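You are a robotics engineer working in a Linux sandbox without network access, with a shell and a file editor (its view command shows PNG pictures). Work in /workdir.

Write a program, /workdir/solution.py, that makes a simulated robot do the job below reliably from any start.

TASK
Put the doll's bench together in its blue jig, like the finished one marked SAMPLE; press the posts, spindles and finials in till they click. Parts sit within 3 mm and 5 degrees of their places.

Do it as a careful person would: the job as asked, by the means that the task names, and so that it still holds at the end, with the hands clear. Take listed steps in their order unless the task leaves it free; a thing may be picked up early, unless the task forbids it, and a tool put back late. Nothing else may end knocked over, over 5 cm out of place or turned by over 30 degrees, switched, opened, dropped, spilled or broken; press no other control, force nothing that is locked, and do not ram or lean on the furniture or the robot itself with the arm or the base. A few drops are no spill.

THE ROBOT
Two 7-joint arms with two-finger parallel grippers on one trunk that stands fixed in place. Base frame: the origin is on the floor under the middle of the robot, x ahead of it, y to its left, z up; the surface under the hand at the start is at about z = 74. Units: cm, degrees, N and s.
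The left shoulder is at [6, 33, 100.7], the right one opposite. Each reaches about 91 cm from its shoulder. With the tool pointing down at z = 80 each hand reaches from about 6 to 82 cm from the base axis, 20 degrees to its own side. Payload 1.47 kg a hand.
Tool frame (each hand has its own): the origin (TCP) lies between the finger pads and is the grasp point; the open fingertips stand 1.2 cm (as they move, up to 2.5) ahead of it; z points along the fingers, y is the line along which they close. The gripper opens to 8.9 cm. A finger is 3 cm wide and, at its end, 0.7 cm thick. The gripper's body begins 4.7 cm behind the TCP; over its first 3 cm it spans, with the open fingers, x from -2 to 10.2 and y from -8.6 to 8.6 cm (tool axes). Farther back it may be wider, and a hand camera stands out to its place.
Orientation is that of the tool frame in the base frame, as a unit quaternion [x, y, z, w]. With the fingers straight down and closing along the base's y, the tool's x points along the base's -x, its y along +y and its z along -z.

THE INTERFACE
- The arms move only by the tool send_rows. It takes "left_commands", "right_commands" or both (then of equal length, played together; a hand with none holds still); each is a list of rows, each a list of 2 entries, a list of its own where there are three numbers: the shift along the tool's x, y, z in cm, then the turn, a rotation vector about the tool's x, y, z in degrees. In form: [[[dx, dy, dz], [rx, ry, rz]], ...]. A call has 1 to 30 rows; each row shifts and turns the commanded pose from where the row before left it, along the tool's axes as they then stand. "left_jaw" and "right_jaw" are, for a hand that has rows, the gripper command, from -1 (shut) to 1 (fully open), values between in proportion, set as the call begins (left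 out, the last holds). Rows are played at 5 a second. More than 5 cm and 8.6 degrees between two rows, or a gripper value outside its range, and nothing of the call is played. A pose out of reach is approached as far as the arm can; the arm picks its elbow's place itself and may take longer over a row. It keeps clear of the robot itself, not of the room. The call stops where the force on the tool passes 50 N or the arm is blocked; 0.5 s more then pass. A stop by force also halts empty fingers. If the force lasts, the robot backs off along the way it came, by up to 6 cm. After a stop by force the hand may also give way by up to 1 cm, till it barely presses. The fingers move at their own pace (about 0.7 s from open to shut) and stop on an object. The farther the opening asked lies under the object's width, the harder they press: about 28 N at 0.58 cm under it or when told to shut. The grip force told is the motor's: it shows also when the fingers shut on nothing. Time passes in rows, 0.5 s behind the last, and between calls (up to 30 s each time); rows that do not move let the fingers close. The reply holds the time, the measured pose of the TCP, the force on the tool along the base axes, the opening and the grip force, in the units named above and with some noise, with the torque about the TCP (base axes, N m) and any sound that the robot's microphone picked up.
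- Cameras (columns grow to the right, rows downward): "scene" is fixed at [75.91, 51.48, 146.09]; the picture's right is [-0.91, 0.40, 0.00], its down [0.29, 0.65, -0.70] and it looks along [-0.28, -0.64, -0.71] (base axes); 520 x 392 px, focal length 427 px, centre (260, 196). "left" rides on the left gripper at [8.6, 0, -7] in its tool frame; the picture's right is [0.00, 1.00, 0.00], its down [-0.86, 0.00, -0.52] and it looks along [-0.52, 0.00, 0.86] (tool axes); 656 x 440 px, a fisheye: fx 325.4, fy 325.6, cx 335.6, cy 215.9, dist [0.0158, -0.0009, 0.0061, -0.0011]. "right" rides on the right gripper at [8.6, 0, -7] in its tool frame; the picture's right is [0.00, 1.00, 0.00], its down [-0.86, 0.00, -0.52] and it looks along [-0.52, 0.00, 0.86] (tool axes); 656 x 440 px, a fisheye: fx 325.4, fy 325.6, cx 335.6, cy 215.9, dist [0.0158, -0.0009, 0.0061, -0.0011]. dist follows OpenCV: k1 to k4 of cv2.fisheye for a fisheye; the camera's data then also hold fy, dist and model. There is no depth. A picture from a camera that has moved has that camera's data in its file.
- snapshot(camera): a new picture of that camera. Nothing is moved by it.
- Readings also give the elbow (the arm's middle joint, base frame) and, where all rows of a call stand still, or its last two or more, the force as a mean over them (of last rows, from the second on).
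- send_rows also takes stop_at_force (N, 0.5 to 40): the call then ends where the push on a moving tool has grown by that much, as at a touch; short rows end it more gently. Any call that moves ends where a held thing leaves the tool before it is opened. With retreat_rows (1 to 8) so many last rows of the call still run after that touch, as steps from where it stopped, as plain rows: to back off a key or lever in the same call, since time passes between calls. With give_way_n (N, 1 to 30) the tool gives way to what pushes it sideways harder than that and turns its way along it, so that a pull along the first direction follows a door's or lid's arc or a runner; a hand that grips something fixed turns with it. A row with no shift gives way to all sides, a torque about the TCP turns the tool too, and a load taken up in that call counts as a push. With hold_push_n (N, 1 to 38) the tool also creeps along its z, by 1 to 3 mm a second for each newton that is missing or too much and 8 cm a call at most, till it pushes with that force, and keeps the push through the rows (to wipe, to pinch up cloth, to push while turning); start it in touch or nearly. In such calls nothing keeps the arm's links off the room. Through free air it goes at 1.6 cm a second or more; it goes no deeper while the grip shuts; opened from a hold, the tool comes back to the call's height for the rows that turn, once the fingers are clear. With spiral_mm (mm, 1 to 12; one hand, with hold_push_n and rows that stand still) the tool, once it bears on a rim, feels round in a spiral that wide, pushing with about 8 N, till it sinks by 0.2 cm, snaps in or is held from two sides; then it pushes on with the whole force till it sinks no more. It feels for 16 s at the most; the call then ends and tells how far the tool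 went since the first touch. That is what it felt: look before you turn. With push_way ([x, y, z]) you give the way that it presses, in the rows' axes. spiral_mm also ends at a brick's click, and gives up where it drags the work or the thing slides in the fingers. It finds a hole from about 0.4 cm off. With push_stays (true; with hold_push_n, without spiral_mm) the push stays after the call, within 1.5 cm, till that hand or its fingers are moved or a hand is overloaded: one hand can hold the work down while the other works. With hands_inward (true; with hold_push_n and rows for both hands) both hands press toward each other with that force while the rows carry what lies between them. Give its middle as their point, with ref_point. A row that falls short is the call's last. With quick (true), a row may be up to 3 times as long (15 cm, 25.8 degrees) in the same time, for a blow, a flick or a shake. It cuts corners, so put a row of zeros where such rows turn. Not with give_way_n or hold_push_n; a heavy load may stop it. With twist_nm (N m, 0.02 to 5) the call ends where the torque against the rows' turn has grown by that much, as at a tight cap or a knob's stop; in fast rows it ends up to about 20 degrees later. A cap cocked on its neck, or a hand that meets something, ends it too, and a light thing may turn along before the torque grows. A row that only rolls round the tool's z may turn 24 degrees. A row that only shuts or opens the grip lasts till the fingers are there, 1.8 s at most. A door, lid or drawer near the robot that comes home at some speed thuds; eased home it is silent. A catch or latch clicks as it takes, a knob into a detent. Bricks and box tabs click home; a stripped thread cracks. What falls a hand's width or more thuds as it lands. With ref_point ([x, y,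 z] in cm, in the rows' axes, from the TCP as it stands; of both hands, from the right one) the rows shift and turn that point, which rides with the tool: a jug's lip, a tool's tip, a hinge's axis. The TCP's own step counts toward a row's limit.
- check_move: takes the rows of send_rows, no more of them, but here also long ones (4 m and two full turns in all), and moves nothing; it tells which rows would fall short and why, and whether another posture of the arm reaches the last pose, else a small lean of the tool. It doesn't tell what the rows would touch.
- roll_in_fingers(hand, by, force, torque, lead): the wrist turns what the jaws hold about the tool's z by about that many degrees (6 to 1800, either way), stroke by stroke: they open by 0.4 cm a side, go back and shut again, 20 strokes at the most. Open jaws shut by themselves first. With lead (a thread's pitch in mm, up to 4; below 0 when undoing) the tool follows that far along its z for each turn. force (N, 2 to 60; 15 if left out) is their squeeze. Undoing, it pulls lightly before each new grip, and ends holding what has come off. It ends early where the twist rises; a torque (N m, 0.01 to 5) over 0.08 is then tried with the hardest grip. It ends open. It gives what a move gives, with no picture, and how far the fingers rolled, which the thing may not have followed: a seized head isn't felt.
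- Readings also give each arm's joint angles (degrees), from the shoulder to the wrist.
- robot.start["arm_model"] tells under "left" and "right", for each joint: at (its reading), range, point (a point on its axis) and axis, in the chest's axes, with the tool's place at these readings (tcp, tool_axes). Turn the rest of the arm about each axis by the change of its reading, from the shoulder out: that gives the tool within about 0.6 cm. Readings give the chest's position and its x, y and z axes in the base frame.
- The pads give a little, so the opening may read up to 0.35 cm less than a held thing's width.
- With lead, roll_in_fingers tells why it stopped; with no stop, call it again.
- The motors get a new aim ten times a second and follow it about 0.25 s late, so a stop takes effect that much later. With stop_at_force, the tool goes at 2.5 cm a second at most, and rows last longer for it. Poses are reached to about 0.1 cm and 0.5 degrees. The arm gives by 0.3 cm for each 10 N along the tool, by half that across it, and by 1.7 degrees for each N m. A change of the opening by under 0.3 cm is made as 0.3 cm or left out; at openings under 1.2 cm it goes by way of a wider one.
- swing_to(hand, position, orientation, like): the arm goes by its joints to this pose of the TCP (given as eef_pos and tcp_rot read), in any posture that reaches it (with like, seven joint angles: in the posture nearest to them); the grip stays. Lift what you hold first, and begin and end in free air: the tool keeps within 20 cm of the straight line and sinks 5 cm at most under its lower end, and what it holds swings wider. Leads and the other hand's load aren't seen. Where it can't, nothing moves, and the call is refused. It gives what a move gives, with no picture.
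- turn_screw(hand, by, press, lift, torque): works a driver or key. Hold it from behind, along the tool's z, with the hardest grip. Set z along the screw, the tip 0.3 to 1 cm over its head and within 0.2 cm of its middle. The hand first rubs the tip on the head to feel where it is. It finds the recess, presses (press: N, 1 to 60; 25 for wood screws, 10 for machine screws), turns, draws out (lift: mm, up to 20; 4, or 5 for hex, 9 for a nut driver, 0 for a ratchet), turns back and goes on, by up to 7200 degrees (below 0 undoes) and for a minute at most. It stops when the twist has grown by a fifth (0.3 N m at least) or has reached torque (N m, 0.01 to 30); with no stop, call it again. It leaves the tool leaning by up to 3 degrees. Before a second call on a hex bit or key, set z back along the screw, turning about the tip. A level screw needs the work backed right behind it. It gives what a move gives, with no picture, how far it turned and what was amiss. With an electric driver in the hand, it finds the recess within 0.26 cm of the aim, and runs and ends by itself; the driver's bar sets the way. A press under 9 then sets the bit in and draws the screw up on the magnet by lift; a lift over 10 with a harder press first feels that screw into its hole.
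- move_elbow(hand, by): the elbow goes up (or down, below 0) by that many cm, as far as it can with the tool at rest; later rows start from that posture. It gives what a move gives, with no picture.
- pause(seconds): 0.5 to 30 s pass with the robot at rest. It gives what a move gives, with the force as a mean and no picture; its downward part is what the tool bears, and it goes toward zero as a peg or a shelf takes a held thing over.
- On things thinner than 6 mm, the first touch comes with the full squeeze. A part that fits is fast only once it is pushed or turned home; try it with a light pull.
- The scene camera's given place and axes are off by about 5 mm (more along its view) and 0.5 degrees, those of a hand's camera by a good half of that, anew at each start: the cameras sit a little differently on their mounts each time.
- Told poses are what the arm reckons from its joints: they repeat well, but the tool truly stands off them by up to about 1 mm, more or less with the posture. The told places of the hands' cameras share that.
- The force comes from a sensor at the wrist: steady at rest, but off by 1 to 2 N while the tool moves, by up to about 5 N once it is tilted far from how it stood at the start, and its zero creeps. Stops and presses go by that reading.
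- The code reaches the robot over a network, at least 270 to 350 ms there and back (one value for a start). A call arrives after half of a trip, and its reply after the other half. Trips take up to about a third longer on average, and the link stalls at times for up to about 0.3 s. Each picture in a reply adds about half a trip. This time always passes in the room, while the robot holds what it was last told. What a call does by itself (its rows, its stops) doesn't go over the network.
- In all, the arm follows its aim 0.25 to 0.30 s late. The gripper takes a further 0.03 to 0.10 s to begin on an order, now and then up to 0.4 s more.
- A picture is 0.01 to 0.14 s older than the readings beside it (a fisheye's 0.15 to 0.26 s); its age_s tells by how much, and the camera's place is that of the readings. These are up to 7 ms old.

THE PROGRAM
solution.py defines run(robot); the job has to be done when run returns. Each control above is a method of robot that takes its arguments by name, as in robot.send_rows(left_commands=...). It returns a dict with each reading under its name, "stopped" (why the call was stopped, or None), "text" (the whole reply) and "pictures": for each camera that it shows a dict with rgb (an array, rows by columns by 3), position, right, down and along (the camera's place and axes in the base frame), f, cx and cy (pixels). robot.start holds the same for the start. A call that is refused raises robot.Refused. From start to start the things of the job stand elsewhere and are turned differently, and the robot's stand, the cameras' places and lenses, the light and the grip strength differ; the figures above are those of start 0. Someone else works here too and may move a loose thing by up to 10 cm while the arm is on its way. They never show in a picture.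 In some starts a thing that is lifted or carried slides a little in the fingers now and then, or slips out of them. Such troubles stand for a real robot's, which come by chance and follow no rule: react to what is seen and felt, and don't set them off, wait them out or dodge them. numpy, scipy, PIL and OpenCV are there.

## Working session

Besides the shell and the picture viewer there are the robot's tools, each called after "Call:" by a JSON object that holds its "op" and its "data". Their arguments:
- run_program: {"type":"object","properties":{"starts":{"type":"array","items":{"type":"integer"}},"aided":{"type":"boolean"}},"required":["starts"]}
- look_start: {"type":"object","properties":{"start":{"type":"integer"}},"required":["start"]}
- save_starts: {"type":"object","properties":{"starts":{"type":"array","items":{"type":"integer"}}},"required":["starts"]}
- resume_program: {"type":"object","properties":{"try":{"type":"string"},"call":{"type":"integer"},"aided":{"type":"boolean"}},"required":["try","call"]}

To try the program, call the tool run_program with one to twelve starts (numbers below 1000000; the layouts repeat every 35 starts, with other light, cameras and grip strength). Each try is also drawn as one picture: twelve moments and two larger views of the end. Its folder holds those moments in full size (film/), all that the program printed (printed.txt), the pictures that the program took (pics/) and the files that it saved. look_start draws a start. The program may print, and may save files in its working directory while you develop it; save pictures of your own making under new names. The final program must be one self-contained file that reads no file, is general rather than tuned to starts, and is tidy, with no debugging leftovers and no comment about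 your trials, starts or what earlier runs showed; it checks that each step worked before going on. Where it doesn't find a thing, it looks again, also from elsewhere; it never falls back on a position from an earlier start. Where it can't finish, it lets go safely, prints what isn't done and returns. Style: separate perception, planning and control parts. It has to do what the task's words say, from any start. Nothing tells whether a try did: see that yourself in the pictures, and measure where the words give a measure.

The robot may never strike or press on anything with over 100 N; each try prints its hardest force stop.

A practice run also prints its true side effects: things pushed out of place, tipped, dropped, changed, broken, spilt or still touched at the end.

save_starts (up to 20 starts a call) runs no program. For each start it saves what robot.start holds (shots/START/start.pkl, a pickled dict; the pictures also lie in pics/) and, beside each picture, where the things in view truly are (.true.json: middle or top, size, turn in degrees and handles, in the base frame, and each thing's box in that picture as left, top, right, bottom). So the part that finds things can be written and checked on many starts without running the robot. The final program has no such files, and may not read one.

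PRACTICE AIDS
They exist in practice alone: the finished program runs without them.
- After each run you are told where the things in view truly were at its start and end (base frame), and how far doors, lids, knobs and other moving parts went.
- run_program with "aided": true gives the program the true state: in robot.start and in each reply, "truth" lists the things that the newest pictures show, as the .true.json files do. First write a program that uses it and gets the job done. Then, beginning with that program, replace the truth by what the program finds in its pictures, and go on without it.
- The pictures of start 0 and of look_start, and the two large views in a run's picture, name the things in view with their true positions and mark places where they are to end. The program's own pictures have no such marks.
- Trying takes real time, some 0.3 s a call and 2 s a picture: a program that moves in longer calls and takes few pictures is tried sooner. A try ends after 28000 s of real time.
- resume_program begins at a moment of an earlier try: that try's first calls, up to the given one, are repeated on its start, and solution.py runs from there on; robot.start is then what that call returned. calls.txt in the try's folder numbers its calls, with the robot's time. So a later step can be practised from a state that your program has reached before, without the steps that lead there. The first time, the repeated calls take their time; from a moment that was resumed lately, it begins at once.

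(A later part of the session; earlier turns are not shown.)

```bash
cd /workdir && cat src/a_geo.py src/b1_view.py src/b2_fit.py
```

```text
"""Assembles the doll's bench in its jig: legs, seat, posts, spindles, crest rail, finials.

The file has five parts: geometry, perception, planning, control and the job itself.
Lengths are in cm, angles in degrees, and poses are 4 x 4 matrices in the base frame.
"""
from collections import Counter
from dataclasses import dataclass, field, replace
from functools import lru_cache
from itertools import product
from typing import NamedTuple

import cv2
import numpy as np
from scipy.linalg import block_diag
from scipy.ndimage import grey_dilation, label, maximum_filter1d
from scipy.optimize import linear_sum_assignment, linprog
from scipy.spatial.transform import Rotation

# ======================================================================================
# Geometry
# ======================================================================================

X, Y, Z = np.eye(3)


def norm(v):
    return np.sqrt(np.einsum("...i,...i", v, v))


def largest(v):
    """The largest of the three components."""
    return np.maximum(np.maximum(v[..., 0], v[..., 1]), v[..., 2])


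def unit(v):
    v = np.asarray(v, float)
    return v / np.maximum(norm(v), 1e-12)[..., None]


def turn(vector):
    """Rotation matrix of a rotation vector in degrees."""
    return Rotation.from_rotvec(np.asarray(vector, float), degrees=True).as_matrix()


def turn_vector(rotation):
    return Rotation.from_matrix(rotation).as_rotvec(degrees=True)


def pose(position=(0, 0, 0), rotation=np.eye(3)):
    frame = np.eye(4)
    frame[:3, :3], frame[:3, 3] = rotation, position
    return frame


def inverse(frame):
    return pose(-frame[:3, :3].T @ frame[:3, 3], frame[:3, :3].T)


def place(frame, points):
    """Points given in a frame, expressed in that frame's parent."""
    return np.asarray(points, float) @ frame[:3, :3].T + frame[:3, 3]


def shifted(frame, by):
    return pose(frame[:3, 3] + by, frame[:3, :3])


def heading(angle):
    return np.array([np.cos(np.radians(angle)), np.sin(np.radians(angle)), 0.0])


def bearing(vector):
    return np.degrees(np.arctan2(vector[1], vector[0]))


def angle_between(a, b):
    return np.degrees(np.arccos(np.clip(unit(a) @ unit(b), -1, 1)))


def turn_onto(a, b):
    """The smallest rotation that takes direction a to direction b."""
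    axis = np.cross(a, b)
    if np.linalg.norm(axis) < 1e-9:
        axis = np.cross(a, X if abs(unit(a)[0]) < 0.9 else Y)
    return turn(unit(axis) * angle_between(a, b))


def axes_from(y, z):
    """Rotation whose second and third columns are y and z."""
    z = unit(z)
    y = unit(y - (y @ z) * z)
    return np.column_stack([np.cross(y, z), y, z])


def distance(a, b):
    """How far two poses lie apart: (cm, degrees)."""
    return (np.linalg.norm(a[:3, 3] - b[:3, 3]),
            np.linalg.norm(turn_vector(a[:3, :3].T @ b[:3, :3])))


def turn_angles(poses, frame):
    """By how many degrees each of the poses is turned from the frame."""
    return np.degrees(Rotation.from_matrix(poses[:, :3, :3] @ frame[:3, :3].T).magnitude())


def between(a, b, step=4.5, step_angle=7.5):
    """Evenly spaced poses from a (left out) to b."""
    span, angle = distance(a, b)
    count = max(1, int(np.ceil(max(span / step, angle / step_angle))))
    swing = turn_vector(a[:3, :3].T @ b[:3, :3])
    return [pose(a[:3, 3] + (b[:3, 3] - a[:3, 3]) * t, a[:3, :3] @ turn(swing * t))
            for t in np.arange(1, count + 1) / count]


def pointing(azimuth, lean=0.0):
    """Tool rotation with level jaws: fingers lean towards the azimuth, camera behind them."""
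    return turn(Z * azimuth) @ turn(-Y * lean) @ np.diag([-1.0, 1.0, -1.0])


@dataclass
class Solid:
    """An obstacle: a box with half sizes, swollen by a radius."""
    frame: np.ndarray
    half: np.ndarray
    radius: float = 0.0

    @staticmethod
    def capsule(a, b, radius):
        return Solid(pose((a + b) / 2, turn_onto(Z, b - a)), Z * np.linalg.norm(b - a) / 2, radius)

    def distances(self, points):
        excess = np.abs((points - self.frame[:3, 3]) @ self.frame[:3, :3]) - self.half
        return norm(np.maximum(excess, 0)) + np.minimum(largest(excess), 0) - self.radius

    def hides(self, eye, points):
        """Which of the points lie behind this solid, seen from the eye."""
        start, rays = (eye - self.frame[:3, 3]) @ self.frame[:3, :3], (points - eye) @ self.frame[:3, :3]
        rays = np.where(np.abs(rays) < 1e-9, 1e-9, rays)
        half = self.half + 0.9 * self.radius
        one, other = (half - start) / rays, (-half - start) / rays
        enter, leave = largest(np.minimum(one, other)), -largest(-np.maximum(one, other))
        return (enter < leave) & (enter < 0.99) & (leave > 0)


# ======================================================================================
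# Perception: pictures and shapes
# ======================================================================================

OUTLINE, CREASE, RIM = range(3)


# Materials: least and most warmth (red over blue), and least and most pinkness (both over green),
# counted from the tint of the mat.
BROWN = np.array([0.39, 3.0, -0.3, 1.0])
DUSKY = np.array([0.27, 3.0, -0.1, 1.0])
PALE = np.array([0.14, 0.8, -0.1, 0.5])
BLUE = np.array([-3.0, -0.13, -0.1, 1.0])
GREEN = np.array([-0.15, 0.12, -0.2, 0.16])
GREY = np.array([-0.1, 0.14, 0.05, 0.3])
DRAB = np.array([-0.3, 0.3, -0.2, 0.5])


def likeness(tints, material):
    """From 0 to 1, how well the tints suit the material."""
    inside = np.minimum(tints - material[..., 0::2], material[..., 1::2] - tints)
    fits = np.clip(0.5 + inside / 0.1, 0, 1)
    return fits[..., 0] * fits[..., 1]


@dataclass
class Camera:
    """What has been learnt about a hand's camera."""
    mount: np.ndarray = field(default_factory=pose)     # its true place, in its told frame
    mat_tint: np.ndarray = field(default_factory=lambda: np.zeros(2))


class View:
    """A picture from a hand's fisheye camera, and where it was taken."""

    def __init__(self, picture, camera, blockers=()):
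        axes = np.array([picture["right"], picture["down"], picture["along"]], float).T
        self.told = pose(picture["position"], Rotation.from_matrix(axes).as_matrix())
        self.camera, self.blockers = camera, list(blockers)
        self.correction = pose()    # how far the arm stood off its told place
        self.slack = (0.0, 0.0)     # by how much (cm, degrees) a fit may correct that
        self.focal = np.array([picture["f"], picture["fy"]], float)
        self.centre = np.array([picture["cx"], picture["cy"]], float)
        self.distortion = [*picture["dist"][::-1], 1.0]
        self.image = cv2.GaussianBlur(picture["rgb"].astype(np.float32), (0, 0), 0.6)

    @property
    def frame(self):
        return self.correction @ self.told @ self.camera.mount

    @property
    def eye(self):
        return self.frame[:3, 3]

    def project(self, points):
        local = place(inverse(self.frame), points)
        aside = np.maximum(norm(local[..., :2]), 1e-9)
        angle = np.arctan2(aside, local[..., 2])
        scale = angle * np.polyval(self.distortion, angle ** 2) / aside
        return local[..., :2] * scale[..., None] * self.focal + self.centre

    def shows(self, points, blockers=()):
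        """Which of the points lie within the picture and in the open."""
        pixels = self.project(points)
        seen = ((pixels > 4) & (pixels < np.array(self.image.shape[1::-1]) - 5)).all(-1)
        seen &= norm(pixels - self.centre) < 335
        eye, inside, hidden = self.eye, points[seen], np.zeros(seen.sum(), bool)
        rays = unit(inside - eye)
        for solid in [*self.blockers, *blockers]:
            offset = solid.frame[:3, 3] - eye
            near = offset @ offset - (rays @ offset) ** 2 < (norm(solid.half + solid.radius)) ** 2
            if near.any():
                hidden[near] |= solid.hides(eye, inside[near])
        seen[seen] = ~hidden
        return seen

    def colours(self, pixels):
        flat = pixels.reshape(len(pixels), -1, 2).astype(np.float32)
        found = cv2.remap(self.image, flat, None, cv2.INTER_LINEAR, borderMode=cv2.BORDER_REPLICATE)
        return found.reshape(*pixels.shape[:-1], 3)

    def tints(self, colours):
        """Warmth and pinkness of colours, whatever their brightness and the camera's cast."""
        tints = np.log(colours + 6.0) @ np.float32([[1, 1], [0, -2], [-1, 1]]) - self.camera.mat_tint
        glare = (colours[..., :1] > 238) | (colours[..., :1] + colours[..., 1:2] > 450)
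        return np.where(glare, np.maximum(tints, [0.25, 0.1]), tints)   # only wood is that bright


class Edges(NamedTuple):
    """Points on the edges of a shape, as they show from some place."""
    points: np.ndarray
    directions: np.ndarray
    outward: np.ndarray
    kinds: np.ndarray
    materials: np.ndarray

    @staticmethod
    def of(pieces, material):
        """From pieces (points, direction, outward side, kind)."""
        vectors = [np.vstack([np.broadcast_to(piece[k], piece[0].shape) for piece in pieces])
                   for k in range(3)]
        kinds = np.concatenate([[piece[3]] * len(piece[0]) for piece in pieces])
        return Edges(*vectors, kinds, np.tile(material, (len(kinds), 1)))

    def only(self, which):
        return Edges(*(column[which] for column in self))

    def placed(self, frame):
        return self._replace(points=place(frame, self.points), outward=self.outward @ frame[:3, :3].T,
                             directions=self.directions @ frame[:3, :3].T)


@lru_cache(maxsize=400)
def edges_from(shape, eye):
    return shape.edges(np.array(eye))


def edges_of(shape, frame, eye):
    """The edges of a shape in this frame that show from about where the eye is."""
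    return edges_from(shape, tuple(np.round(2 * place(inverse(frame), eye)) / 2 + 0.01)).placed(frame)


class Block:
    """A box about its middle, with round holes (x, y, radius) in its top and bottom."""

    def __init__(self, name, size, material, top=(), bottom=()):
        self.name, self.half, self.material = name, np.array(size) / 2, material
        self.middle = np.zeros(3)
        self.top, self.bottom = (np.array(holes, float).reshape(-1, 3) for holes in (top, bottom))

    def solids(self, frame, margin=0.0):
        return [Solid(frame, self.half, margin)]

    def lies(self):
        """The ways in which it may lie along x: (rotation, length, width, height)."""
        span, width, height = 2 * self.half
        ways = [(turn(Z * yaw) @ turn(X * roll), span, width, height)
                for roll in (0, 180) for yaw in ((0, 180) if self.top[:, 1].sum() else (0,))]
        return ways + [(turn(X * roll), span, height, width) for roll in (90, -90) if height > width]

    def edges(self, eye):
        found = []
        for a, b, c in ((0, 1, 2), (1, 2, 0), (2, 0, 1)):
            along, first, second = np.eye(3)[[a, b, c]]
            count = int(2.2 * (2 * self.half[a]) ** 0.85) + 3
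            spots = np.linspace(0.15 - self.half[a], self.half[a] - 0.15, count)[:, None]
            for one, other in ((1, 1), (1, -1), (-1, 1), (-1, -1)):
                corner = one * first * self.half[b] + other * second * self.half[c]
                facing = np.array([one * first, other * second]) @ unit(eye - corner)
                if facing.max() > 0 and (facing.min() < 0 or facing.min() > 0.15):
                    found.append((corner + spots * along, along, one * first + other * second,
                                  CREASE if facing.min() > 0 else OUTLINE))
        ring = np.array([heading(angle) for angle in range(0, 360, 24)])
        for side, holes in ((1, self.top), (-1, self.bottom)):
            for x, y, radius in holes:
                middle = np.array([x, y, side * self.half[2]])
                if side * unit(eye - middle)[2] > 0.25:
                    found.append((middle + radius * ring, np.cross(Z, ring), -ring, RIM))
        return Edges.of(found, self.material)


class Lathe:
    """A turned part along z from its lower tip, given by (height, radius) pairs."""

    def __init__(self, name, profile, material, tint):
        self.name, self.profile = name, np.array(profile, float)
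        self.material, self.tint = material, np.array(tint)
        self.length, self.radius = self.profile.max(0)
        self.middle = Z * self.length / 2

    def solids(self, frame, margin=0.0):
        half = np.array([0, 0, self.length / 2 - 0.6 * self.radius])
        return [Solid(frame @ pose(self.middle), half, self.radius + margin)]

    def lies(self):
        return [(turn(Z * yaw) @ turn(Y * 90), self.length, 2 * self.radius, 2 * self.radius)
                for yaw in (0, 180)]

    def radius_at(self, heights):
        return np.interp(heights, *self.profile.T, left=0, right=0)

    def edges(self, eye):
        corners = np.vstack([[0, 0], self.profile, [self.length, 0]])
        slopes = unit(np.diff(corners, axis=0))     # (up, out) along each piece of the profile
        away, towards = np.hypot(*eye[:2]), np.arctan2(eye[1], eye[0])
        found = []
        for start, end, (up, out) in zip(corners, corners[1:], slopes):
            cosine = (start[1] - out * (start[0] - eye[2]) / max(up, 1e-6)) / max(away, 1e-6)
            count = int(np.linalg.norm(end - start) / 0.16 + 0.5)
            if abs(cosine) < 1 and count:
                spots = start + (end - start) * (np.arange(count)[:, None] + 0.5) / count
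                for side in (-1, 1):
                    radial = heading(np.degrees(towards + side * np.arccos(cosine)))
                    found.append((spots[:, :1] * Z + spots[:, 1:] * radial, up * Z + out * radial,
                                  up * radial - out * Z, OUTLINE))
        angles = towards + np.radians(np.arange(6, 360, 12))
        ring = np.column_stack([np.cos(angles), np.sin(angles), 0 * angles])
        for (height, radius), before, after in zip(self.profile, slopes, slopes[1:]):
            points = height * Z + radius * ring
            normals = [up * ring - out * Z for up, out in (before, after)]
            grazed = np.prod([((eye - points) * normal).sum(1) for normal in normals], 0) < 0
            found.append((points[grazed], np.cross(Z, ring[grazed]), sum(normals)[grazed], OUTLINE))
        edges = Edges.of(found, self.material)
        beside = edges.points + 0.03 * unit(edges.outward)
        rays = beside[:, None] + unit(beside - eye)[:, None] * np.linspace(-6, 6, 121)[:, None]
        return edges.only((np.hypot(rays[..., 0], rays[..., 1]) >= self.radius_at(rays[..., 2])).all(1))


class Group:
    """Shapes that stand at fixed places to one another, given as (shape, frame) pairs."""

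    def __init__(self, members):
        self.members, self.middle = members, np.zeros(3)

    def solids(self, frame, margin=0.0):
        return [solid for shape, own in self.members for solid in shape.solids(frame @ own, margin)]

    def edges(self, eye):
        solids, found = self.solids(pose()), []
        for (shape, frame), own in zip(self.members, solids):
            edges = edges_of(shape, frame, eye)
            hidden = [solid.hides(eye, edges.points) for solid in solids if solid is not own]
            found.append(edges.only(~np.any(hidden, 0)) if hidden else edges)
        return Edges(*map(np.concatenate, zip(*found)))


LEG_SPOTS = [(x, y) for x in (-8, 8) for y in (-1.8, 1.8)]
BACK_SPOTS = [(x, 0.43 if abs(x) == 10 else 0.33) for x in (-10, -6.6, -3.3, 0, 3.3, 6.6, 10)]
JIG = Block("jig", (24, 9, 3.4), BLUE, top=[(x, y, 0.615) for x, y in LEG_SPOTS])
SEAT = Block("seat", (23, 5.8, 1.6), BROWN, top=[(x, 1.9, radius) for x, radius in BACK_SPOTS],
             bottom=[(x, y, 0.41) for x, y in LEG_SPOTS])
RAIL = Block("crest rail", (22.6, 1.6, 2.6), BROWN, top=[(-10, 0, 0.32), (10, 0, 0.32)],
             bottom=[(x, 0, radius) for x, radius in BACK_SPOTS])
LEG = Lathe("leg", [
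    (0, 0.41), (0.19, 0.59), (3.28, 0.6), (3.29, 0.65), (3.49, 0.75), (3.81, 0.59), (5.0, 0.75),
    (5.84, 0.81), (6.38, 0.73), (6.84, 0.6), (7.12, 0.78), (7.8, 0.76), (7.81, 0.4), (8.72, 0.39),
    (8.9, 0.22)], BROWN, (0.91, 0.11))
POST = Lathe("post", [
    (0, 0.28), (0.17, 0.44), (1.04, 0.45), (1.05, 0.74), (1.34, 0.75), (1.8, 0.6), (2.12, 0.69),
    (2.44, 0.74), (5.32, 0.73), (5.76, 0.6), (6.07, 0.56), (6.44, 0.73), (6.83, 0.55), (8.04, 0.7),
    (8.05, 0.44), (8.73, 0.44), (8.9, 0.3)], BROWN, (0.85, 0.31))
SPINDLE = Lathe("spindle", [
    (0, 0.19), (0.13, 0.34), (1.04, 0.35), (1.05, 0.59), (1.4, 0.6), (1.66, 0.54), (2.15, 0.6),
    (4.41, 0.6), (5.01, 0.45), (5.34, 0.52), (5.68, 0.42), (8.0, 0.35), (8.76, 0.35), (8.9, 0.22)],
    PALE, (0.27, 0.19))
FINIAL = Lathe("finial", [
    (0, 0.2), (0.15, 0.35), (0.79, 0.35), (0.8, 0.68), (1.04, 0.68), (1.18, 0.63), (1.5, 0.74),
    (1.9, 0.77), (2.3, 0.74), (2.78, 0.51), (3.0, 0.15)], DUSKY, (0.52, 0.28))
RODS = (LEG, POST, SPINDLE)
RACKS = [Block("rack", size, DRAB) for size in ((8.1, 2.05, 1.15), (16.2, 2.5, 1.5), (19.6, 2.05, 1.15))]
# ======================================================================================
# Perception: fitting shapes to pictures
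# ======================================================================================

SAMPLING = 0.5      # pixels between the colours read across an edge


def modes(shift, twist, axes=np.eye(3)):
    """The six ways of being off (shift, turn in radians), as columns one spread long."""
    return block_diag(axes * shift, axes * np.radians(twist))


def motion(step, pivot):
    """The move by a step (shift, turn in radians about the pivot)."""
    rotation = turn(np.degrees(step[3:]))
    return pose(pivot + step[:3] - rotation @ pivot, rotation)


@dataclass
class Guess:
    """A shape at a pose that may be off by the spreads (shift in cm, turn in degrees)."""
    shape: object
    frame: np.ndarray
    shift: object = 0.2
    twist: object = 2.0
    axes: np.ndarray = field(default_factory=lambda: np.eye(3))     # along which they count
    pivot: np.ndarray = field(default_factory=lambda: np.zeros(3))  # in the shape's frame
    support: float = 0.0    # share of the edges in view that the pictures bear out
    seen: int = 0           # number of edge points in view

    @property
    def middle(self):
        return place(self.frame, self.shape.middle)

    @property
    def evidence(self):
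        return (self.support - 0.4) * self.seen

    def borne_out(self, least):
        """Whether it has this much support; the faint edges of a pale part need less."""
        return self.seen > 20 and self.support > least - 0.08 * (self.shape is SPINDLE)

    def solids(self, margin=0.0):
        return self.shape.solids(self.frame, margin)

    def modes(self):
        return modes(self.shift, self.twist, self.axes)

    def move(self, amounts):
        self.frame = motion(self.modes() @ amounts, place(self.frame, self.pivot)) @ self.frame


class Probe:
    """The colours of a view along short lines across the edges of a guess."""

    def __init__(self, view, guess, blockers, reach):
        frame, self.view = guess.frame, view
        edges = edges_of(guess.shape, frame, view.eye)
        across = np.cross(unit(edges.points - view.eye), unit(edges.directions))
        keep = view.shows(edges.points, blockers) & (np.linalg.norm(across, axis=1) > 0.25)
        across = unit(across) * np.sign((across * edges.outward).sum(1, keepdims=True))
        self.points, self.across, self.kinds = edges.points[keep], across[keep], edges.kinds[keep]
        self.pixel = np.linalg.norm(self.points - view.eye, axis=1, keepdims=True) / view.focal[0]
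        self.slopes = self.slopes_about(place(frame, guess.pivot)) @ guess.modes()
        self.offsets = np.arange(-reach, reach + SAMPLING / 2, SAMPLING)
        self.scores = self.contrast = np.zeros((0, len(self.offsets)))
        if keep.any():
            self._read(edges.materials[keep, None])

    def slopes_about(self, pivot):
        """By how many pixels the edge points move for a shift, and for a turn about the pivot."""
        return np.hstack([self.across, np.cross(self.points - pivot, self.across)]) / self.pixel

    def _read(self, materials):
        view, margin = self.view, 4
        middle = view.project(self.points)
        step = view.project(self.points + self.pixel * self.across) - middle
        offsets = self.offsets[0] + SAMPLING * np.arange(-margin, len(self.offsets) + margin)
        colours = view.colours(middle[:, None] + offsets[:, None] * step[:, None])
        like = likeness(view.tints(colours), materials)
        inside, outside = like[:, :-2 * margin], like[:, 2 * margin:]
        change = colours[:, margin + 1:1 - margin] - colours[:, margin - 1:-1 - margin]
        self.contrast = norm(change)
        strength = np.tanh(self.contrast / (0.16 * colours[:, margin:-margin].mean(-1) + 8))
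        sharpest = maximum_filter1d(self.contrast, 7, axis=1)
        strength *= (self.contrast / (sharpest + 1e-6)) ** 2
        kinds, lighter = self.kinds[:, None], change.sum(-1) < 0
        alike = outside * ~(lighter & (materials == PALE).all(-1))     # pale wood outshines the table
        self.scores = strength * inside * np.select(
            [kinds == OUTLINE, kinds == CREASE], [1 - 0.5 * alike, 0.6 * outside], lighter)

    def rate(self, amounts, blur):
        """How well the edges would be borne out after each of these moves of the guess."""
        scores = grey_dilation(self.scores, structure=-(np.arange(-8, 9)[None] / blur / 4) ** 2)
        index = np.rint((amounts @ self.slopes.T - self.offsets[0]) / SAMPLING).astype(int)
        index = np.clip(index, 0, len(self.offsets) - 1)
        return scores[np.arange(len(scores)), index].sum(1)

    def matches(self, blur):
        """For each point, the offset in pixels of the edge that suits it best, and its score."""
        rows = np.arange(len(self.scores))
        left, middle, right = self.contrast[:, :-2], self.contrast[:, 1:-1], self.contrast[:, 2:]
        scores = self.scores[:, 1:-1] * ((middle >= left) & (middle > right))
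        best = (scores / (1 + (self.offsets[1:-1] / blur) ** 2)).argmax(1)
        left, middle, right = left[rows, best], middle[rows, best], right[rows, best]
        fraction = np.clip((right - left) / np.maximum(4 * middle - 2 * left - 2 * right, 1e-6), -1, 1)
        return self.offsets[1:-1][best] + SAMPLING * fraction, scores[rows, best]


def search(guess, views, blockers):
    """Moves a guess to where its edges are best borne out, within its spreads."""
    chance, moved = np.random.default_rng(0), np.zeros(6)
    for scale in (1.0, 0.3):
        probes = [Probe(view, guess, blockers, 1) for view in views]
        blurs = [np.linalg.norm(probe.slopes, axis=1) for probe in probes]
        if not sum(map(len, blurs)):
            break
        blur = scale * np.percentile(np.concatenate(blurs), 80)
        probes = [Probe(view, guess, blockers, np.ceil(min(3 * blur + 2, 45))) for view in views]
        probes = [probe for probe in probes if len(probe.points)]
        count = sum(len(probe.points) for probe in probes)
        best = np.zeros((1, 6))
        for narrowing in (1.2, 0.5, 0.25, 0.12):
            tries = best[chance.integers(len(best), size=500)]
            tries = np.vstack([best, tries + scale * narrowing * chance.normal(size=tries.shape)])
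            rating = sum(probe.rate(tries, max(blur * narrowing / 3, 0.7)) for probe in probes)
            best = tries[np.argsort(0.008 * ((tries + moved) ** 2).sum(1) - rating / count)[:10]]
        guess.move(best[0])
        moved += best[0]
    return moved


def fit(guesses, views, blockers=(), mount=(0.0, 0.0)):
    """Brings the guesses into line with the views.

    Each view may give way by its slack. With mount (cm, degrees) the place of the camera on its
    hand is corrected as well.
    """
    def in_front(guess):
        return sum((other.solids() for other in guesses if other is not guess), list(blockers))

    # The unknowns, in units of their spreads: six for each guess, each view and the mount, and
    # one for each guess by which blur makes its outline seem wider or narrower.
    count = len(guesses) + len(views) + 1
    size, camera = 6 * count + len(guesses), views[0].camera
    total = np.zeros(size)
    for g, guess in enumerate(guesses):
        total[6 * g:6 * g + 6] = search(guess, views, in_front(guess))
    for v, view in enumerate(views, len(guesses)):
        shift = view.eye - place(inverse(view.correction), view.eye)
        so_far = [*shift, *np.radians(turn_vector(view.correction[:3, :3]))]
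        total[6 * v:6 * v + 6] = np.linalg.pinv(modes(*view.slack)) @ so_far
    for reach, blur in ((4, 2.5), (3, 1.5), (2.5, 1.0), (2.5, 1.0)):
        pieces = [(np.zeros((0, size)), [], [], [])]
        for (g, guess), (v, view) in product(enumerate(guesses), enumerate(views, len(guesses))):
            probe = Probe(view, guess, in_front(guess), reach)
            if len(probe.points):
                block, own = np.zeros((len(probe.points), size)), -probe.slopes_about(view.eye)
                block[:, 6 * g:6 * g + 6] = probe.slopes
                block[:, 6 * v:6 * v + 6] = own @ modes(*view.slack)
                block[:, 6 * count - 6:6 * count] = own @ modes(*mount, view.frame[:3, :3])
                block[:, 6 * count + g] = 0.15 * (probe.kinds == OUTLINE)
                pieces.append((block, *probe.matches(blur), [g] * len(block)))
        rows, offsets, scores, owners = map(np.concatenate, zip(*pieces))
        total[6 * count:] = 0
        step = np.zeros(size)
        for _ in range(6):
            weights = scores / (1 + ((offsets - rows @ step) / (0.6 * blur)) ** 2) ** 2
            step = np.linalg.solve(rows.T * weights @ rows + np.eye(size),
                                   rows.T * weights @ offsets - total)
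        total += step
        amounts = step[:6 * count].reshape(count, 6)
        borne_out = (scores > 0.25) & (np.abs(offsets - rows @ step) < 1.0)
        for g, guess in enumerate(guesses):
            guess.move(amounts[g])
            guess.seen = int((owners == g).sum())
            guess.support = borne_out[owners == g].sum() / max(guess.seen, 1)
        for view, own in zip(views, amounts[len(guesses):]):
            view.correction = motion(modes(*view.slack) @ own, view.eye) @ view.correction
        camera.mount = camera.mount @ motion(modes(*mount) @ amounts[-1], np.zeros(3))


def register(view, guess, slack, blockers=()):
    """Corrects a view so that it agrees on the guess; False if it doesn't bear the guess out."""
    own = replace(guess, shift=0.4, twist=1.0, axes=np.eye(3))
    fit([own], [view], blockers)
    view.correction = guess.frame @ inverse(own.frame) @ view.correction
    view.slack = slack
    return own.support > 0.5 and own.seen > 60


def calibrate(guess, views):
    """Finds how a camera sits on its hand, from views of one thing at different angles."""
    views = [view for view in views if register(view, guess, (0.04, 0.1))]
    if len(views) < 3:
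        return False
    for _ in range(2):
        fit([guess], views, mount=(0.3, 0.4))
    return guess.support > 0.7
```

```bash
cd /workdir && cat src/b3_find.py src/c2_grasp.py
```

```text
# ======================================================================================
# Perception: finding the things on the table
# ======================================================================================

TABLE_TOP, MAT_THICKNESS, MAT_RIM = 74.0, 1.0, 0.5
SAMPLE_BOXES = [([0, 0, -1.0], [13.2, 5.2, 1.6]), ([0, 0, 10.0], [11.7, 3.1, 10.0]),
                ([0, -4.8, 0.5], [6.0, 0.6, 1.9])]      # middles and half sizes
CELL = 0.3
AREA = np.array([[26.0, -62.0], [106.0, 62.0]])     # the part of the table that is searched
FAR_SIDE = Solid(pose([110, 0, TABLE_TOP]), np.array([20, 100, 23]))    # till the sample is found
LEVELS = (0.4, -0.4, 1.4, 2.4, 4.0, 10.4)   # over the mat: on it, on the table, on other things


class Overview:
    """What a set of views shows on level planes above the table."""

    def __init__(self, views, blockers=()):
        self.views, self.blockers = views, list(blockers)
        self.layers, self.masks = {}, {}
        self.grid = np.stack(np.meshgrid(*[np.arange(*ends, CELL) for ends in AREA.T]), -1)
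        self.known, self.tops = [], np.zeros(self.grid.shape[:2])   # what is explained, and how high it is
        self.take(blockers)

    def points(self, height):
        return np.dstack([self.grid, np.full(self.tops.shape, height)])

    def layer(self, height):
        """For each view, on a coarser grid: where the plane at this height shows in it, and how well."""
        if height not in self.layers:
            points = self.points(height)[1::3, 1::3]
            self.layers[height] = [np.float32(np.dstack([
                view.project(points),
                view.shows(points, self.blockers) * np.clip(4 * unit(view.eye - points)[..., 2] - 2, 0.01, 1)]))
                for view in self.views]
        return self.layers[height]

    def mask(self, view, materials):
        """From 0 to 255, how well each pixel of a view suits one of the materials."""
        key = view, np.array(materials).tobytes()
        if key not in self.masks:
            tints = view.tints(view.image)
            self.masks[key] = np.uint8(255 * np.max([likeness(tints, material) for material in materials], 0))
        return self.masks[key]

    def votes(self, height, materials, lighter=False):
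        """For each view and cell: how well it shows one of the materials, and how much the view counts."""
        for view, coarse in zip(self.views, self.layer(height)):
            *pixels, weight = cv2.split(cv2.resize(coarse, self.tops.shape[::-1]))
            like = cv2.remap(self.mask(view, materials), *pixels, cv2.INTER_LINEAR) / np.float32(255)
            if lighter:
                green = cv2.remap(view.image, *pixels, cv2.INTER_LINEAR, borderMode=cv2.BORDER_REPLICATE)[..., 1]
                like *= np.clip(cv2.morphologyEx(np.log(green + 6), cv2.MORPH_TOPHAT, np.ones((6, 6))) / 0.12 - 0.2, 0, 1)
            yield like, weight

    def share(self, height, *materials, lighter=False):
        """For each free cell, the share of the views that show one of the materials there."""
        votes, total = sum(np.array([like * weight, weight]) for like, weight in self.votes(height, materials, lighter))
        return (self.tops + 0.3 < height) * votes / (total + np.float32(0.02))

    def bodies(self, heights, material, width):
        """The points of each body of at most this width that three or more views show in the material."""
        brush, filled = np.ones((int(width / CELL),) * 2), []
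        for height in heights:
            votes, total = sum(np.array([like, np.ones_like(like)]) * (weight > 0.009)
                               for like, weight in self.votes(height, [material]))
            filled.append(cv2.morphologyEx(votes / (total + 1), cv2.MORPH_TOPHAT, brush) > 0.68)
        numbers = label(filled, np.ones((3, 3, 3)))[0]
        for number in np.flatnonzero(np.bincount(numbers.ravel()) > 25)[1:]:
            levels, rows, columns = np.nonzero(numbers == number)
            yield np.column_stack([self.grid[rows, columns], heights[levels]])

    def take(self, solids, margin=0.0):
        """Notes things that have been explained."""
        self.known += solids
        for solid in solids:
            middle = solid.frame[2, 3]
            top = middle + np.abs(solid.frame[2, :3]) @ solid.half + solid.radius
            self.tops = np.maximum(self.tops, top * (solid.distances(self.points(middle)) < margin))

    def tops_under(self, points, ceiling):
        """Heights of the known things under the points, but for those that reach the ceiling."""
        cells = np.clip(np.rint((points[:, :2] - AREA[0]) / CELL), 0, np.array(self.tops.shape[::-1]) - 1)
        tops = self.tops[tuple(cells.astype(int).T[::-1])]
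        return tops * (tops < ceiling)

    def matches(self, shares, length, width, least):
        """Places (position, yaw) where a patch of this size stands out by at least so much."""
        reach = int((max(length, width) / 2 + 2) / CELL)
        offsets = np.stack(np.meshgrid(*[np.arange(-reach, reach + 1) * CELL] * 2), -1)
        yaws = np.arange(0, 180, np.clip(60 * min(width, 2.0) / length, 4, 30)) if length > width else [0]
        scores = []
        for yaw in yaws:
            beyond = np.abs(offsets @ turn(Z * yaw)[:2, :2]) - [length / 2, width / 2]
            inside, ring = beyond.max(-1) < 0, np.abs(beyond.max(-1) - 0.9) < 0.4
            ends = ring & (beyond[..., 1] < 0)
            kernel = inside / inside.sum() - 0.55 * ring / ring.sum() - 0.45 * ends / ends.sum()
            scores.append(cv2.filter2D(shares, -1, kernel))
        best, which = np.max(scores, 0), np.argmax(scores, 0)
        peaks = map(tuple, np.argwhere((best > least) & (best == cv2.dilate(best, np.ones((9, 9))))))
        return [(self.grid[peak], yaws[which[peak]]) for peak in sorted(peaks, key=lambda p: -best[p])[:16]]

    def patches(self, mask, least_width, low, high):
        """Boxes between two heights round the patches of a mask, long in x, the largest first."""
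        brush = np.ones((int(least_width / CELL),) * 2)
        mask = cv2.morphologyEx(np.uint8(mask), cv2.MORPH_OPEN, brush)
        outlines = cv2.findContours(mask, cv2.RETR_EXTERNAL, cv2.CHAIN_APPROX_SIMPLE)[0]
        for outline in sorted(outlines, key=cv2.contourArea, reverse=True):
            middle, size, yaw = cv2.minAreaRect(outline)
            frame = pose([*AREA[0] + CELL * np.array(middle), (low + high) / 2],
                         turn(Z * (yaw + 90 * (size[1] > size[0]))))
            yield Solid(frame, np.array([*CELL * (np.sort(size)[::-1] + 1), high - low]) / 2)

    def views_of(self, position):
        """The best few views of a place, all from one camera."""
        views = sorted(self.views, key=lambda view: np.linalg.norm(view.eye - position)
                       - 100 * view.shows(position[None], self.blockers)[0])
        return [view for view in views if view.camera is views[0].camera][:3]


def balance(views):
    """Learns a camera's colour cast from the mat, the greenest thing on the table."""
    points = Overview(views).points(TABLE_TOP)[::3, ::3].reshape(-1, 3)
    colours = np.vstack([view.colours(view.project(points[view.shows(points)])) for view in views])
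    tints = views[0].tints(colours[(colours[:, 1] > 50) & (colours[:, 0] < 200)])
    middle = np.median(tints[tints[:, 1] < np.percentile(tints[:, 1], 10)], 0)
    for _ in range(4):
        middle = np.median(tints[np.linalg.norm(tints - middle, axis=1) < 0.09], 0)
    views[0].camera.mat_tint = views[0].camera.mat_tint + middle


@dataclass
class Room:
    """What lies under and round the parts."""
    mat: Solid
    fixtures: list      # the sample, beginning with its board, and the racks

    @property
    def sample(self):
        """All the space over the sample's board."""
        return replace(self.fixtures[0], half=self.fixtures[0].half + 18 * Z)

    @property
    def mat_top(self):
        return self.mat.frame[2, 3] + self.mat.half[2]

    def floor(self, points):
        """Height of the mat or the table under the points."""
        level = np.asarray(points) * [1, 1, 0] + Z * self.mat.frame[2, 3]
        return self.mat_top - MAT_THICKNESS * (self.mat.distances(level) > 0)

    def solids(self, sunk=0.0):
        """The mat and the table, which may be taken as lying lower, and what stands fixed."""
        table = Solid(pose([70, 0, self.mat_top - MAT_THICKNESS - 5]), np.array([50, 100, 5]))
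        return [replace(floor, frame=shifted(floor.frame, -sunk * Z))
                for floor in (table, self.mat)] + self.fixtures


def lying_guesses(shape, position, yaw, floor):
    """The ways in which a shape may lie at this place, as low as an uneven floor lets it."""
    frame, flat = pose([*position[:2], 0], turn(Z * yaw)), isinstance(shape, Block)
    for rotation, length, width, height in shape.lies():
        spots = np.array(list(product(*np.linspace(-0.5, 0.5, 15) * [[length], [width * flat]], [0])))
        heights = floor(place(frame, spots))
        plane = linprog(Z, -spots - Z, -heights, bounds=[(-1, 1), (-flat, flat), (0, None)]).x
        rest = frame @ pose(Z * plane[2], turn_onto(Z, [*-plane[:2], 1])) @ pose(Z * height / 2)
        twist = [7, 1.5 + 15 / length] if np.ptp(heights) else [1.5, 1]
        yield Guess(shape, rest @ pose(rotation @ -shape.middle, rotation), [0.4, 0.3, 0.2],
                    [*twist, 45 / length + 1], rest[:3, :3], shape.middle)


def stands(part):
    return isinstance(part.shape, Lathe) and part.frame[2, 2] > 0.7


def overturned(part):
    return isinstance(part.shape, Block) and part.frame[2, 2] < 0.7


def best_of(guesses, views, blockers=(), lead=0.0):
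    """Fits rival guesses; returns the one best borne out, the first having a lead in support."""
    guesses = list(guesses)
    for guess in guesses:
        fit([guess], views, blockers)
    return max(guesses, key=lambda guess: guess.evidence + lead * guess.seen * (guess is guesses[0]))


def kind_of_rod(points, views):
    """The kind of rod whose colour shows at these points."""
    tints = np.vstack([view.tints(view.colours(view.project(points)))[view.shows(points)] for view in views])
    if not len(tints):
        return None
    return min(RODS, key=lambda rod: np.linalg.norm(rod.tint - np.median(tints, 0)))


def find_bench(overview, group, height, last=None):
    """A jig or bench whose frame is at this height, or None.

    Its back faces away from the robot, or the way it did in the last frame.
    """
    back, frames = (X, []) if last is None else (last[:3, 1], [last])
    for shape, own in group.members:
        if shape in (JIG, SEAT):
            shares = overview.share(height + own[2, 3] + shape.half[2], shape.material)
            for position, yaw in overview.matches(shares, *2 * shape.half[:2], 0.15)[:5]:
                frames.append(pose([*position, height], turn(Z * (yaw + 180 * (heading(yaw + 90) @ back < 0)))))
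    guesses = [Guess(group, frame, [0.7, 0.7, 0.3], [0.5, 0.5, 2]) for frame in frames]
    for guess in guesses:
        fit([guess], overview.views_of(guess.middle + 4 * Z))
        if guess.support > 0.7:
            break
    return max((guess for guess in guesses if guess.support > 0.4), key=lambda guess: guess.evidence, default=None)


def find_room(overview, jig, finished):
    """The mat under the jig, and the sample, which is like the finished group, with board and sign."""
    mat_top = jig.frame[2, 3] - JIG.half[2]
    green = np.uint8(overview.share(mat_top, GREEN, BLUE) > 0.6)
    green = cv2.morphologyEx(cv2.medianBlur(green, 7), cv2.MORPH_CLOSE, np.ones((21, 21)))
    mat = next(overview.patches(green, 5, mat_top - 3, mat_top), None)
    sample = find_bench(overview, finished, mat_top + 1.3)
    fixtures = [Solid(sample.frame @ pose(middle), np.array(half))
                for middle, half in SAMPLE_BOXES] if sample else [FAR_SIDE]
    return mat and Room(replace(mat, half=mat.half + [MAT_RIM, MAT_RIM, 0]), fixtures)


def find_racks(overview, room, parts):
    """Solids for the racks on the mat, in which these parts may stand."""
    standing = np.array([part.middle for part in parts if stands(part)]).reshape(-1, 3)
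    grey = overview.share(room.mat_top + 1.0, GREY) > 0.45
    grey &= room.mat.distances(overview.points(room.mat_top - 1.5)) < -1.45
    grey &= cv2.dilate(overview.tops, np.ones((5, 5))) == 0
    for middle in standing:
        grey |= norm(overview.grid - middle[:2]) < 1.4
    grey = cv2.morphologyEx(cv2.medianBlur(np.uint8(grey), 5), cv2.MORPH_CLOSE, np.ones((13, 13)))
    for patch in overview.patches(grey, 1.3, room.mat_top, room.mat_top + 1.6):
        shape = min(RACKS, key=lambda rack: abs(rack.half[0] - patch.half[0]))
        rods = standing[patch.distances(standing) < 4]
        frame = shifted(patch.frame, (shape.half[2] - 0.8) * Z)
        if abs(shape.half[0] - patch.half[0]) > 1.0:
            yield patch
        elif len(rods) > 1 and norm((rods.mean(0) - frame[:3, 3])[:2]) < 1.5:
            along = np.linalg.svd(rods - rods.mean(0))[2][0]
            yield shape.solids(pose([*rods.mean(0)[:2], frame[2, 3]], turn(Z * bearing(along))), 0.15)[0]
        else:
            rack = Guess(shape, frame, [0.25, 0.25, 0.05], [0.1, 0.1, 1])
            fit([rack], overview.views_of(rack.middle))
            yield rack.solids(0.15)[0] if rack.support > 0.3 else patch


def standing_proposals(overview, room, shape):
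    """For each place where a rod of this shape may stand, a guess at it."""
    shares = np.min([overview.share(room.mat_top + up, BROWN, PALE) for up in (2.4, 4.0, 5.5, 7.0)], 0)
    for position, _ in overview.matches(shares, 0.9, 0.9, 0.3):
        points = [*position, room.mat_top] + np.linspace(2.4, 7.4, 6)[:, None] * Z
        if kind_of_rod(points, overview.views_of(points[2])) is shape:
            yield [Guess(shape, pose([*position, room.mat_top + 0.1]), [0.25, 0.25, 0.1], 0.7)]


def lying_proposals(overview, room, shape):
    """For each place where the shape may lie or lean, the rival guesses at how it does."""
    if isinstance(shape, Block):
        materials, patch, rise, skews = [BROWN], (*2 * shape.half[:2], 0.45), 1.0, [0]
    elif shape is FINIAL:
        materials, patch, rise, skews = [BROWN, DUSKY], (2.2, 1.2, 0.35), 0.0, [-30, 0, 30, 90]
    else:
        materials, patch, rise, skews = [shape.material], (shape.length, 1.1, 0.33), 0.0, [0]
    for level, material in product(room.mat_top + rise + np.array(LEVELS), materials):
        def uneven(points):
            return np.maximum(room.floor(points), overview.tops_under(points, level + 1.8))

        for position, yaw in overview.matches(overview.share(level, material, lighter=shape is SPINDLE), *patch):
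            points = [*position, level] + np.linspace(-3, 3, 7)[:, None] * heading(yaw)
            if shape not in RODS or kind_of_rod(points, overview.views_of(points[3])) is shape:
                guesses = {guess.frame.round(1).tobytes(): guess for floor in (uneven, room.floor) for skew in skews
                           for guess in lying_guesses(shape, position, yaw + skew, floor)}
                yield [guess for guess in guesses.values() if abs(guess.middle[2] - level) < 1.7 - 0.5 * (not rise)]


def leaning_proposals(overview, room, shape):
    """For each body of the shape's colour and length that is left over, guesses at how it stands or leans."""
    rest = Overview(overview.views, [replace(solid, radius=solid.radius + 0.2) for solid in overview.known])
    rest.masks = overview.masks
    rotation, length, width, _ = shape.lies()[0]
    for points in rest.bodies(room.mat_top + np.arange(0.6, 20, 1.1), shape.material, width + 3):
        along = np.linalg.svd(points - points.mean(0), full_matrices=False)[2][0]
        low, high = np.percentile((points - points.mean(0)) @ along, [1, 99])
        middle = points.mean(0) + along * (low + high) / 2
        if 0.45 < (high - low) / length < 1.4 and (shape not in RODS or kind_of_rod(
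                middle + np.linspace(-2, 2, 7)[:, None] * along, rest.views_of(middle)) is shape):
            turns = [turn_onto(X, way * along) @ turn(X * roll) for way in (1, -1)
                     for roll in range(0, 360, 30 if isinstance(shape, Block) else 360)]
            unseen = (length - 1 - high + low) / 2
            yield [Guess(shape, pose(middle + slide * along, own @ rotation) @ pose(-shape.middle),
                         [0.9, 0.35, 0.35], [12, 45 / length, 45 / length], own, shape.middle)
                   for own in turns for slide in ((-unseen, unseen) if unseen > 0.7 else (0,))]


def find_parts(overview, room, wanted, last=()):
    """Up to the wanted number of loose parts of each shape, sought first where they last were."""
    def enough(shape):
        return sum(part.shape is shape and part.support > 0.6 for part in found) >= wanted[shape]

    found = [Guess(part.shape, part.frame, 0.2, 1.5, pivot=part.shape.middle) for part in last]
    found = [part for part in found if best_of([part], overview.views_of(part.middle), overview.blockers).borne_out(0.72)]
    overview.take([room.sample] + [solid for part in found for solid in part.solids()], 0.5)
    searches = [*product((SEAT, RAIL), [lying_proposals]), *product(RODS, [standing_proposals]),
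                *product((*RODS, FINIAL), [lying_proposals]), *product((SEAT, RAIL, *RODS), [leaning_proposals])]
    for shape, proposals in searches:
        for guesses in () if enough(shape) else proposals(overview, room, shape):
            guesses = [guess for guess in guesses
                       if min(solid.distances(guess.middle) for solid in overview.known) > 0.1]
            guess = guesses and best_of(guesses, overview.views_of(guesses[0].middle), overview.known)
            if guess and guess.borne_out(0.47):
                found.append(guess)
                overview.take(guess.solids(), 0.5)
                if enough(shape):
                    break
    found.sort(key=lambda part: -part.support)
    return [part for shape in wanted for part in [own for own in found if own.shape is shape][:wanted[shape]]]
# ======================================================================================
# Planning: where the parts go, and how to hold them
# ======================================================================================

APPROACH = 3.5      # height from which a hand comes down on a part
HOVER = 2.0         # height over its hole at which a part arrives
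MEETING_PLACES = np.array([[50.0, 0, 104], [60.0, 0, 104]])     # where parts change hands
ENTRY = 0.35        # how deep a peg has to be in its hole before it is let go


@dataclass(eq=False)
class Spot:
    """A part's place in the jig's frame, and how deep it goes in."""
    shape: object
    frame: np.ndarray
    depth: float
    base: tuple             # the shapes by which the place is told
    clicks: bool = False

    def frames(self, bench):
        """The poses in which the part fits."""
        spins = {SEAT: [0], RAIL: [0, 180]}.get(self.shape, AZIMUTHS)
        return np.array([bench @ self.frame @ pose(rotation=turn(Z * spin)) for spin in spins])

    def nearest(self, bench, frame):
        """The pose in which the part fits with the least turn from the one that it has."""
        if isinstance(self.shape, Block):
            return min(self.frames(bench), key=lambda own: distance(own, frame)[1])
        return pose(place(bench, self.frame[:3, 3]),
                    turn_onto(frame[:3, 2], bench[:3, 2]) @ frame[:3, :3])

    def mating_points(self):
        """Where, in the part's frame, it first meets what it goes into or onto."""
        if isinstance(self.shape, Lathe):
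            return np.zeros((1, 3))
        return self.shape.bottom[[0, -1]] * [1, 1, 0] - Z * self.shape.half[2]


BACK = (SEAT, POST, SPINDLE, RAIL)
STAGES = {
    LEG: [Spot(LEG, pose([x, y, -1.35]), 3.05, (JIG,)) for x, y in LEG_SPOTS],
    SEAT: [Spot(SEAT, pose([0, 0, 7.3]), 1.05, (JIG, LEG))],
    POST: [Spot(POST, pose([x, 1.9, 7.05]), 1.05, BACK, True) for x, _ in BACK_SPOTS[::6]],
    SPINDLE: [Spot(SPINDLE, pose([x, 1.9, 7.05]), 1.05, BACK, True) for x, _ in BACK_SPOTS[1:6]],
    RAIL: [Spot(RAIL, pose([0, 1.9, 16.4]), 0.85, BACK)],
    FINIAL: [Spot(FINIAL, pose([x, 1.9, 16.9]), 0.8, BACK[1:], True) for x, _ in BACK_SPOTS[::6]],
}
SPOTS = [spot for spots in STAGES.values() for spot in spots]


class Grip(NamedTuple):
    hold: np.ndarray    # the tool's pose in the part's frame
    width: float        # where the fingers meet the part
    opening: float      # with which they come and go
    cost: float


def grip_width(shape):
    if isinstance(shape, Block):
        return 2 * shape.half[1]
    return 2 * shape.radius_at(shape.length - np.linspace(0.5, 2.6, 22)).max()


def lie_of(part):
    """How a part lies, or would lie: (rotation, length, width, height)."""
    if isinstance(part.shape, Lathe):
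        return part.shape.lies()[0]
    return max(part.shape.lies(), key=lambda lie: lie[0][2] @ part.frame[2, :3])


def pick_frames(part):
    """The frames of a part that are alike, as far as holding it goes."""
    if isinstance(part.shape, Block):
        return part.frame[None]
    if stands(part):
        return np.array([part.frame @ pose(rotation=turn(Z * spin)) for spin in AZIMUTHS])
    axis = part.frame[:3, 2]
    return pose(part.frame[:3, 3], axes_from(np.cross(Z, axis), axis))[None]


def floor_hold(shape, lie, anchor, rotation, opening, lift=0.1, inset=1.1):
    """The hold on a lying part that has the lowest fingertip corner just above the floor.

    The anchor, which comes between the pads near that corner, and the tool's rotation are given
    with x along the part, z up and the origin in its middle.
    """
    up = rotation[2]
    corner = [-1.55 * np.sign(up[0]), -(opening / 2 + 0.75) * np.sign(up[1]), fingertip(opening)]
    at = X * -inset * np.clip(4 * up[0], -1, 1)
    at[2] = (anchor[2] + up @ (corner - at) + lie[3] / 2 - lift) / up[2]
    return pose(shape.middle, lie[0].T) @ pose(anchor - rotation @ at, rotation)


def working_grips(shape, standing=False):
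    """Grips in which a part can be put in its place, if it stands or lies the right way up."""
    width, lie = grip_width(shape), shape.lies()[0]
    opening = width + 1.2
    if standing:
        leans = {25: 0, 10: 0.1, 40: 0.6, 55: 1.6, -10: 0.4, -25: 0.8, -40: 1.3, -55: 1.8, -70: 2.4}
        return [Grip(pose(Z * max(shape.length - 1.3, 2.3), pointing(0, lean)) @ pose(-1.5 * Z),
                     width, opening, cost) for lean, cost in leans.items()]
    if isinstance(shape, Block):
        options = [(off, lean, lie[3] - bite, 0.0, abs(off) / 6 + abs(lean) / 40 + 1 / bite)
                   for off, lean in product((0, -2, 2, -4, 4), (0, -15, 15, -30, 30, -42, 42))
                   for bite in ((1.2, 0.9, 0.6) if shape is SEAT else (2.2,))]
    elif shape is FINIAL:
        options = [(off, lean, 0.1, 0.0, (lean / 8) ** 2)
                   for off, lean in ((1.0, 0), (0.8, -8), (0.7, -12), (0.9, 8))]
    else:
        options = [(2.9, lean, 0.1, 1.1, 1 + abs(lean + 30) / 30) for lean in (0, -15, -30, -45)]
    return [Grip(floor_hold(shape, lie, X * off, rotation, opening, lift, inset), width, opening, cost)
            for off, lean, lift, inset, cost in options
            for rotation in (pointing(0, lean), pointing(180, -lean))]


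def carrying_grips(part):
    """Grips that are good enough for moving a part to a handier place."""
    shape, lie, grips = part.shape, lie_of(part), []
    if stands(part):
        return working_grips(shape, True)
    _, length, across, height = lie
    leans, skews = range(-45, 46, 15), range(-90, 90, 15) if shape is FINIAL else [0]
    places = [*product([0], leans), (-1.1, 0), (1.1, 0)] if shape is FINIAL else product(
        length * np.array([0, -0.15, 0.15, -0.36, 0.36]), leans)
    lifts = np.arange(0.1, height - 1.0, 0.6) if isinstance(shape, Block) else [0.1]
    tilts = [(0, 1.2), *product(range(-40, 41, 5), [0.7])]
    for (off, lean), skew, lift, (tilt, play) in product(places, skews, lifts, tilts):
        rotation = turn(Z * skew) @ turn(X * tilt) @ pointing(0, lean)
        cosine, sine = np.cos(np.radians(tilt)), abs(np.sin(np.radians(tilt)))
        if isinstance(shape, Block):
            unreached = lift + 1.05 * sine
            width, top = across * cosine + (height - unreached) * sine, height
        else:
            width = across + (length - across) * abs(np.sin(np.radians(skew)))
            unreached, top = 0.0, across * (1 + sine) / 2
        opening = round(4 * (width + play)) / 4
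        bite = top - lift - (opening / 2 + 0.75 + width / 2) * sine
        cost = 0.6 / max(bite, 0.01) + abs(lean) / 40 + abs(tilt) / 15 + 1.2 - play
        cost += (skew / 45) ** 2 * (1 + abs(lean) / 20)
        cost += length / 4 - abs(off) / 2 if overturned(part) else abs(off) * across / 12
        if bite > 0.25:
            grips += [Grip(floor_hold(shape, lie, heading(skew) * off + Z * unreached / 2, own, opening, lift),
                           width, opening, cost)
                      for own in (rotation, rotation @ turn(Z * 180))]
    return grips


def squared(grip, shape, tool):
    """The grip after the fingers have turned a lying part that they took askew along their pads."""
    frame, along = tool @ inverse(grip.hold), np.cross(tool[:3, 1], Z)
    swing = turn_onto(frame[:3, 2] * [1, 1, 0], np.copysign(1, along @ frame[:3, 2]) * along)
    frame = pose(place(frame, shape.middle), swing @ frame[:3, :3]) @ pose(-shape.middle)
    return grip._replace(hold=inverse(frame) @ tool)


class Shove(NamedTuple):
    way: np.ndarray
    contact: np.ndarray     # the point of the part that is pushed
    stroke: float
    motion: np.ndarray      # shift and turn of the part, as for the function of that name
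    pivot: np.ndarray

    def frames(self, start):
        """The poses through which the part is expected to go."""
        return np.array([motion(self.motion * share, self.pivot) @ start for share in (0, 0.3, 0.6, 1)])


def shoves(part):
    """The ways of shoving a lying part straight on, or of swinging it round by one end."""
    rotation, length, width, _ = lie_of(part)
    along = unit(part.frame[:3, :3] @ rotation[0] * [1, 1, 0])
    for angle, stroke in product(range(0, 360, 30 if part.shape is FINIAL else 90), (2.5, 5, 9)):
        way, (cosine, sine, _) = turn(Z * angle) @ along, heading(angle)
        contact = part.middle - way * np.hypot(cosine * length, sine * width) / 2
        yield Shove(way, contact, stroke, np.append(way * stroke, 0 * Z), part.middle)
        for off in np.array([-0.35, 0.35]) * length if angle % 180 and stroke < 0.3 * length else ():
            yield Shove(way, contact + along * off, stroke, np.append(0 * Z, Z * sine * stroke / (1.7 * off)),
                        part.middle - 0.7 * off * along)


def shoving_poses(shove, height):
    """Tool poses with the shut fingers ready behind a part of this height, and their costs."""
    finger = box_skin([-1.5, -0.8, -4], [1.5, 0.8, 0], 0.3)[:, :3] + fingertip(0) * Z
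    axes, poses, costs = turn(Z * bearing(shove.way)), [], []
    for spin, ahead, aside in product(range(0, 360, 90), range(-45, 46, 15), range(-60, 61, 20)):
        rotation = turn(X * aside) @ turn(-Y * ahead) @ pointing(spin)
        points = finger @ rotation.T
        middle = points[:, 2].min() - 0.2 + height / 2
        front, low = points[points[:, 2] < middle + height / 2, 0].max(), points[points[:, 2] < middle + 0.1]
        overhang, face = front - low[:, 0].max(), low[low[:, 0] > low[:, 0].max() - 0.25, 1]
        if overhang < 0.45 * height:
            for side in np.linspace(face.min(), face.max(), 7)[1:-1]:
                poses.append(pose(shove.contact, axes) @ pose(-np.array([front + 0.6, side, middle]), rotation))
                costs.append(3 * overhang / height + abs(aside) / 40 + abs(side - face.mean()) + 1 / (np.ptp(face) + 0.4))
    return np.array(poses), np.array(costs)


def backed(tool):
    """The pose from which a hand reaches for a part that the other one holds out."""
    return tool @ pose(-5 * Z)


def grip_costs(chain, frames, grips, obstacles, rises):
    """For each grip (rows) on a part in each of the frames (columns), what the tool's pose costs."""
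    costs = np.zeros((len(grips), len(frames)))
    for opening in {grip.opening for grip in grips}:
        rows = [k for k, grip in enumerate(grips) if grip.opening == opening]
        poses = frames[None] @ np.array([grips[k].hold for k in rows])[:, None]
        costs[rows] = rate(chain, poses.reshape(-1, 4, 4), gripper_skin(opening), obstacles,
                           0.2, rises).reshape(len(rows), -1)
    return costs
```

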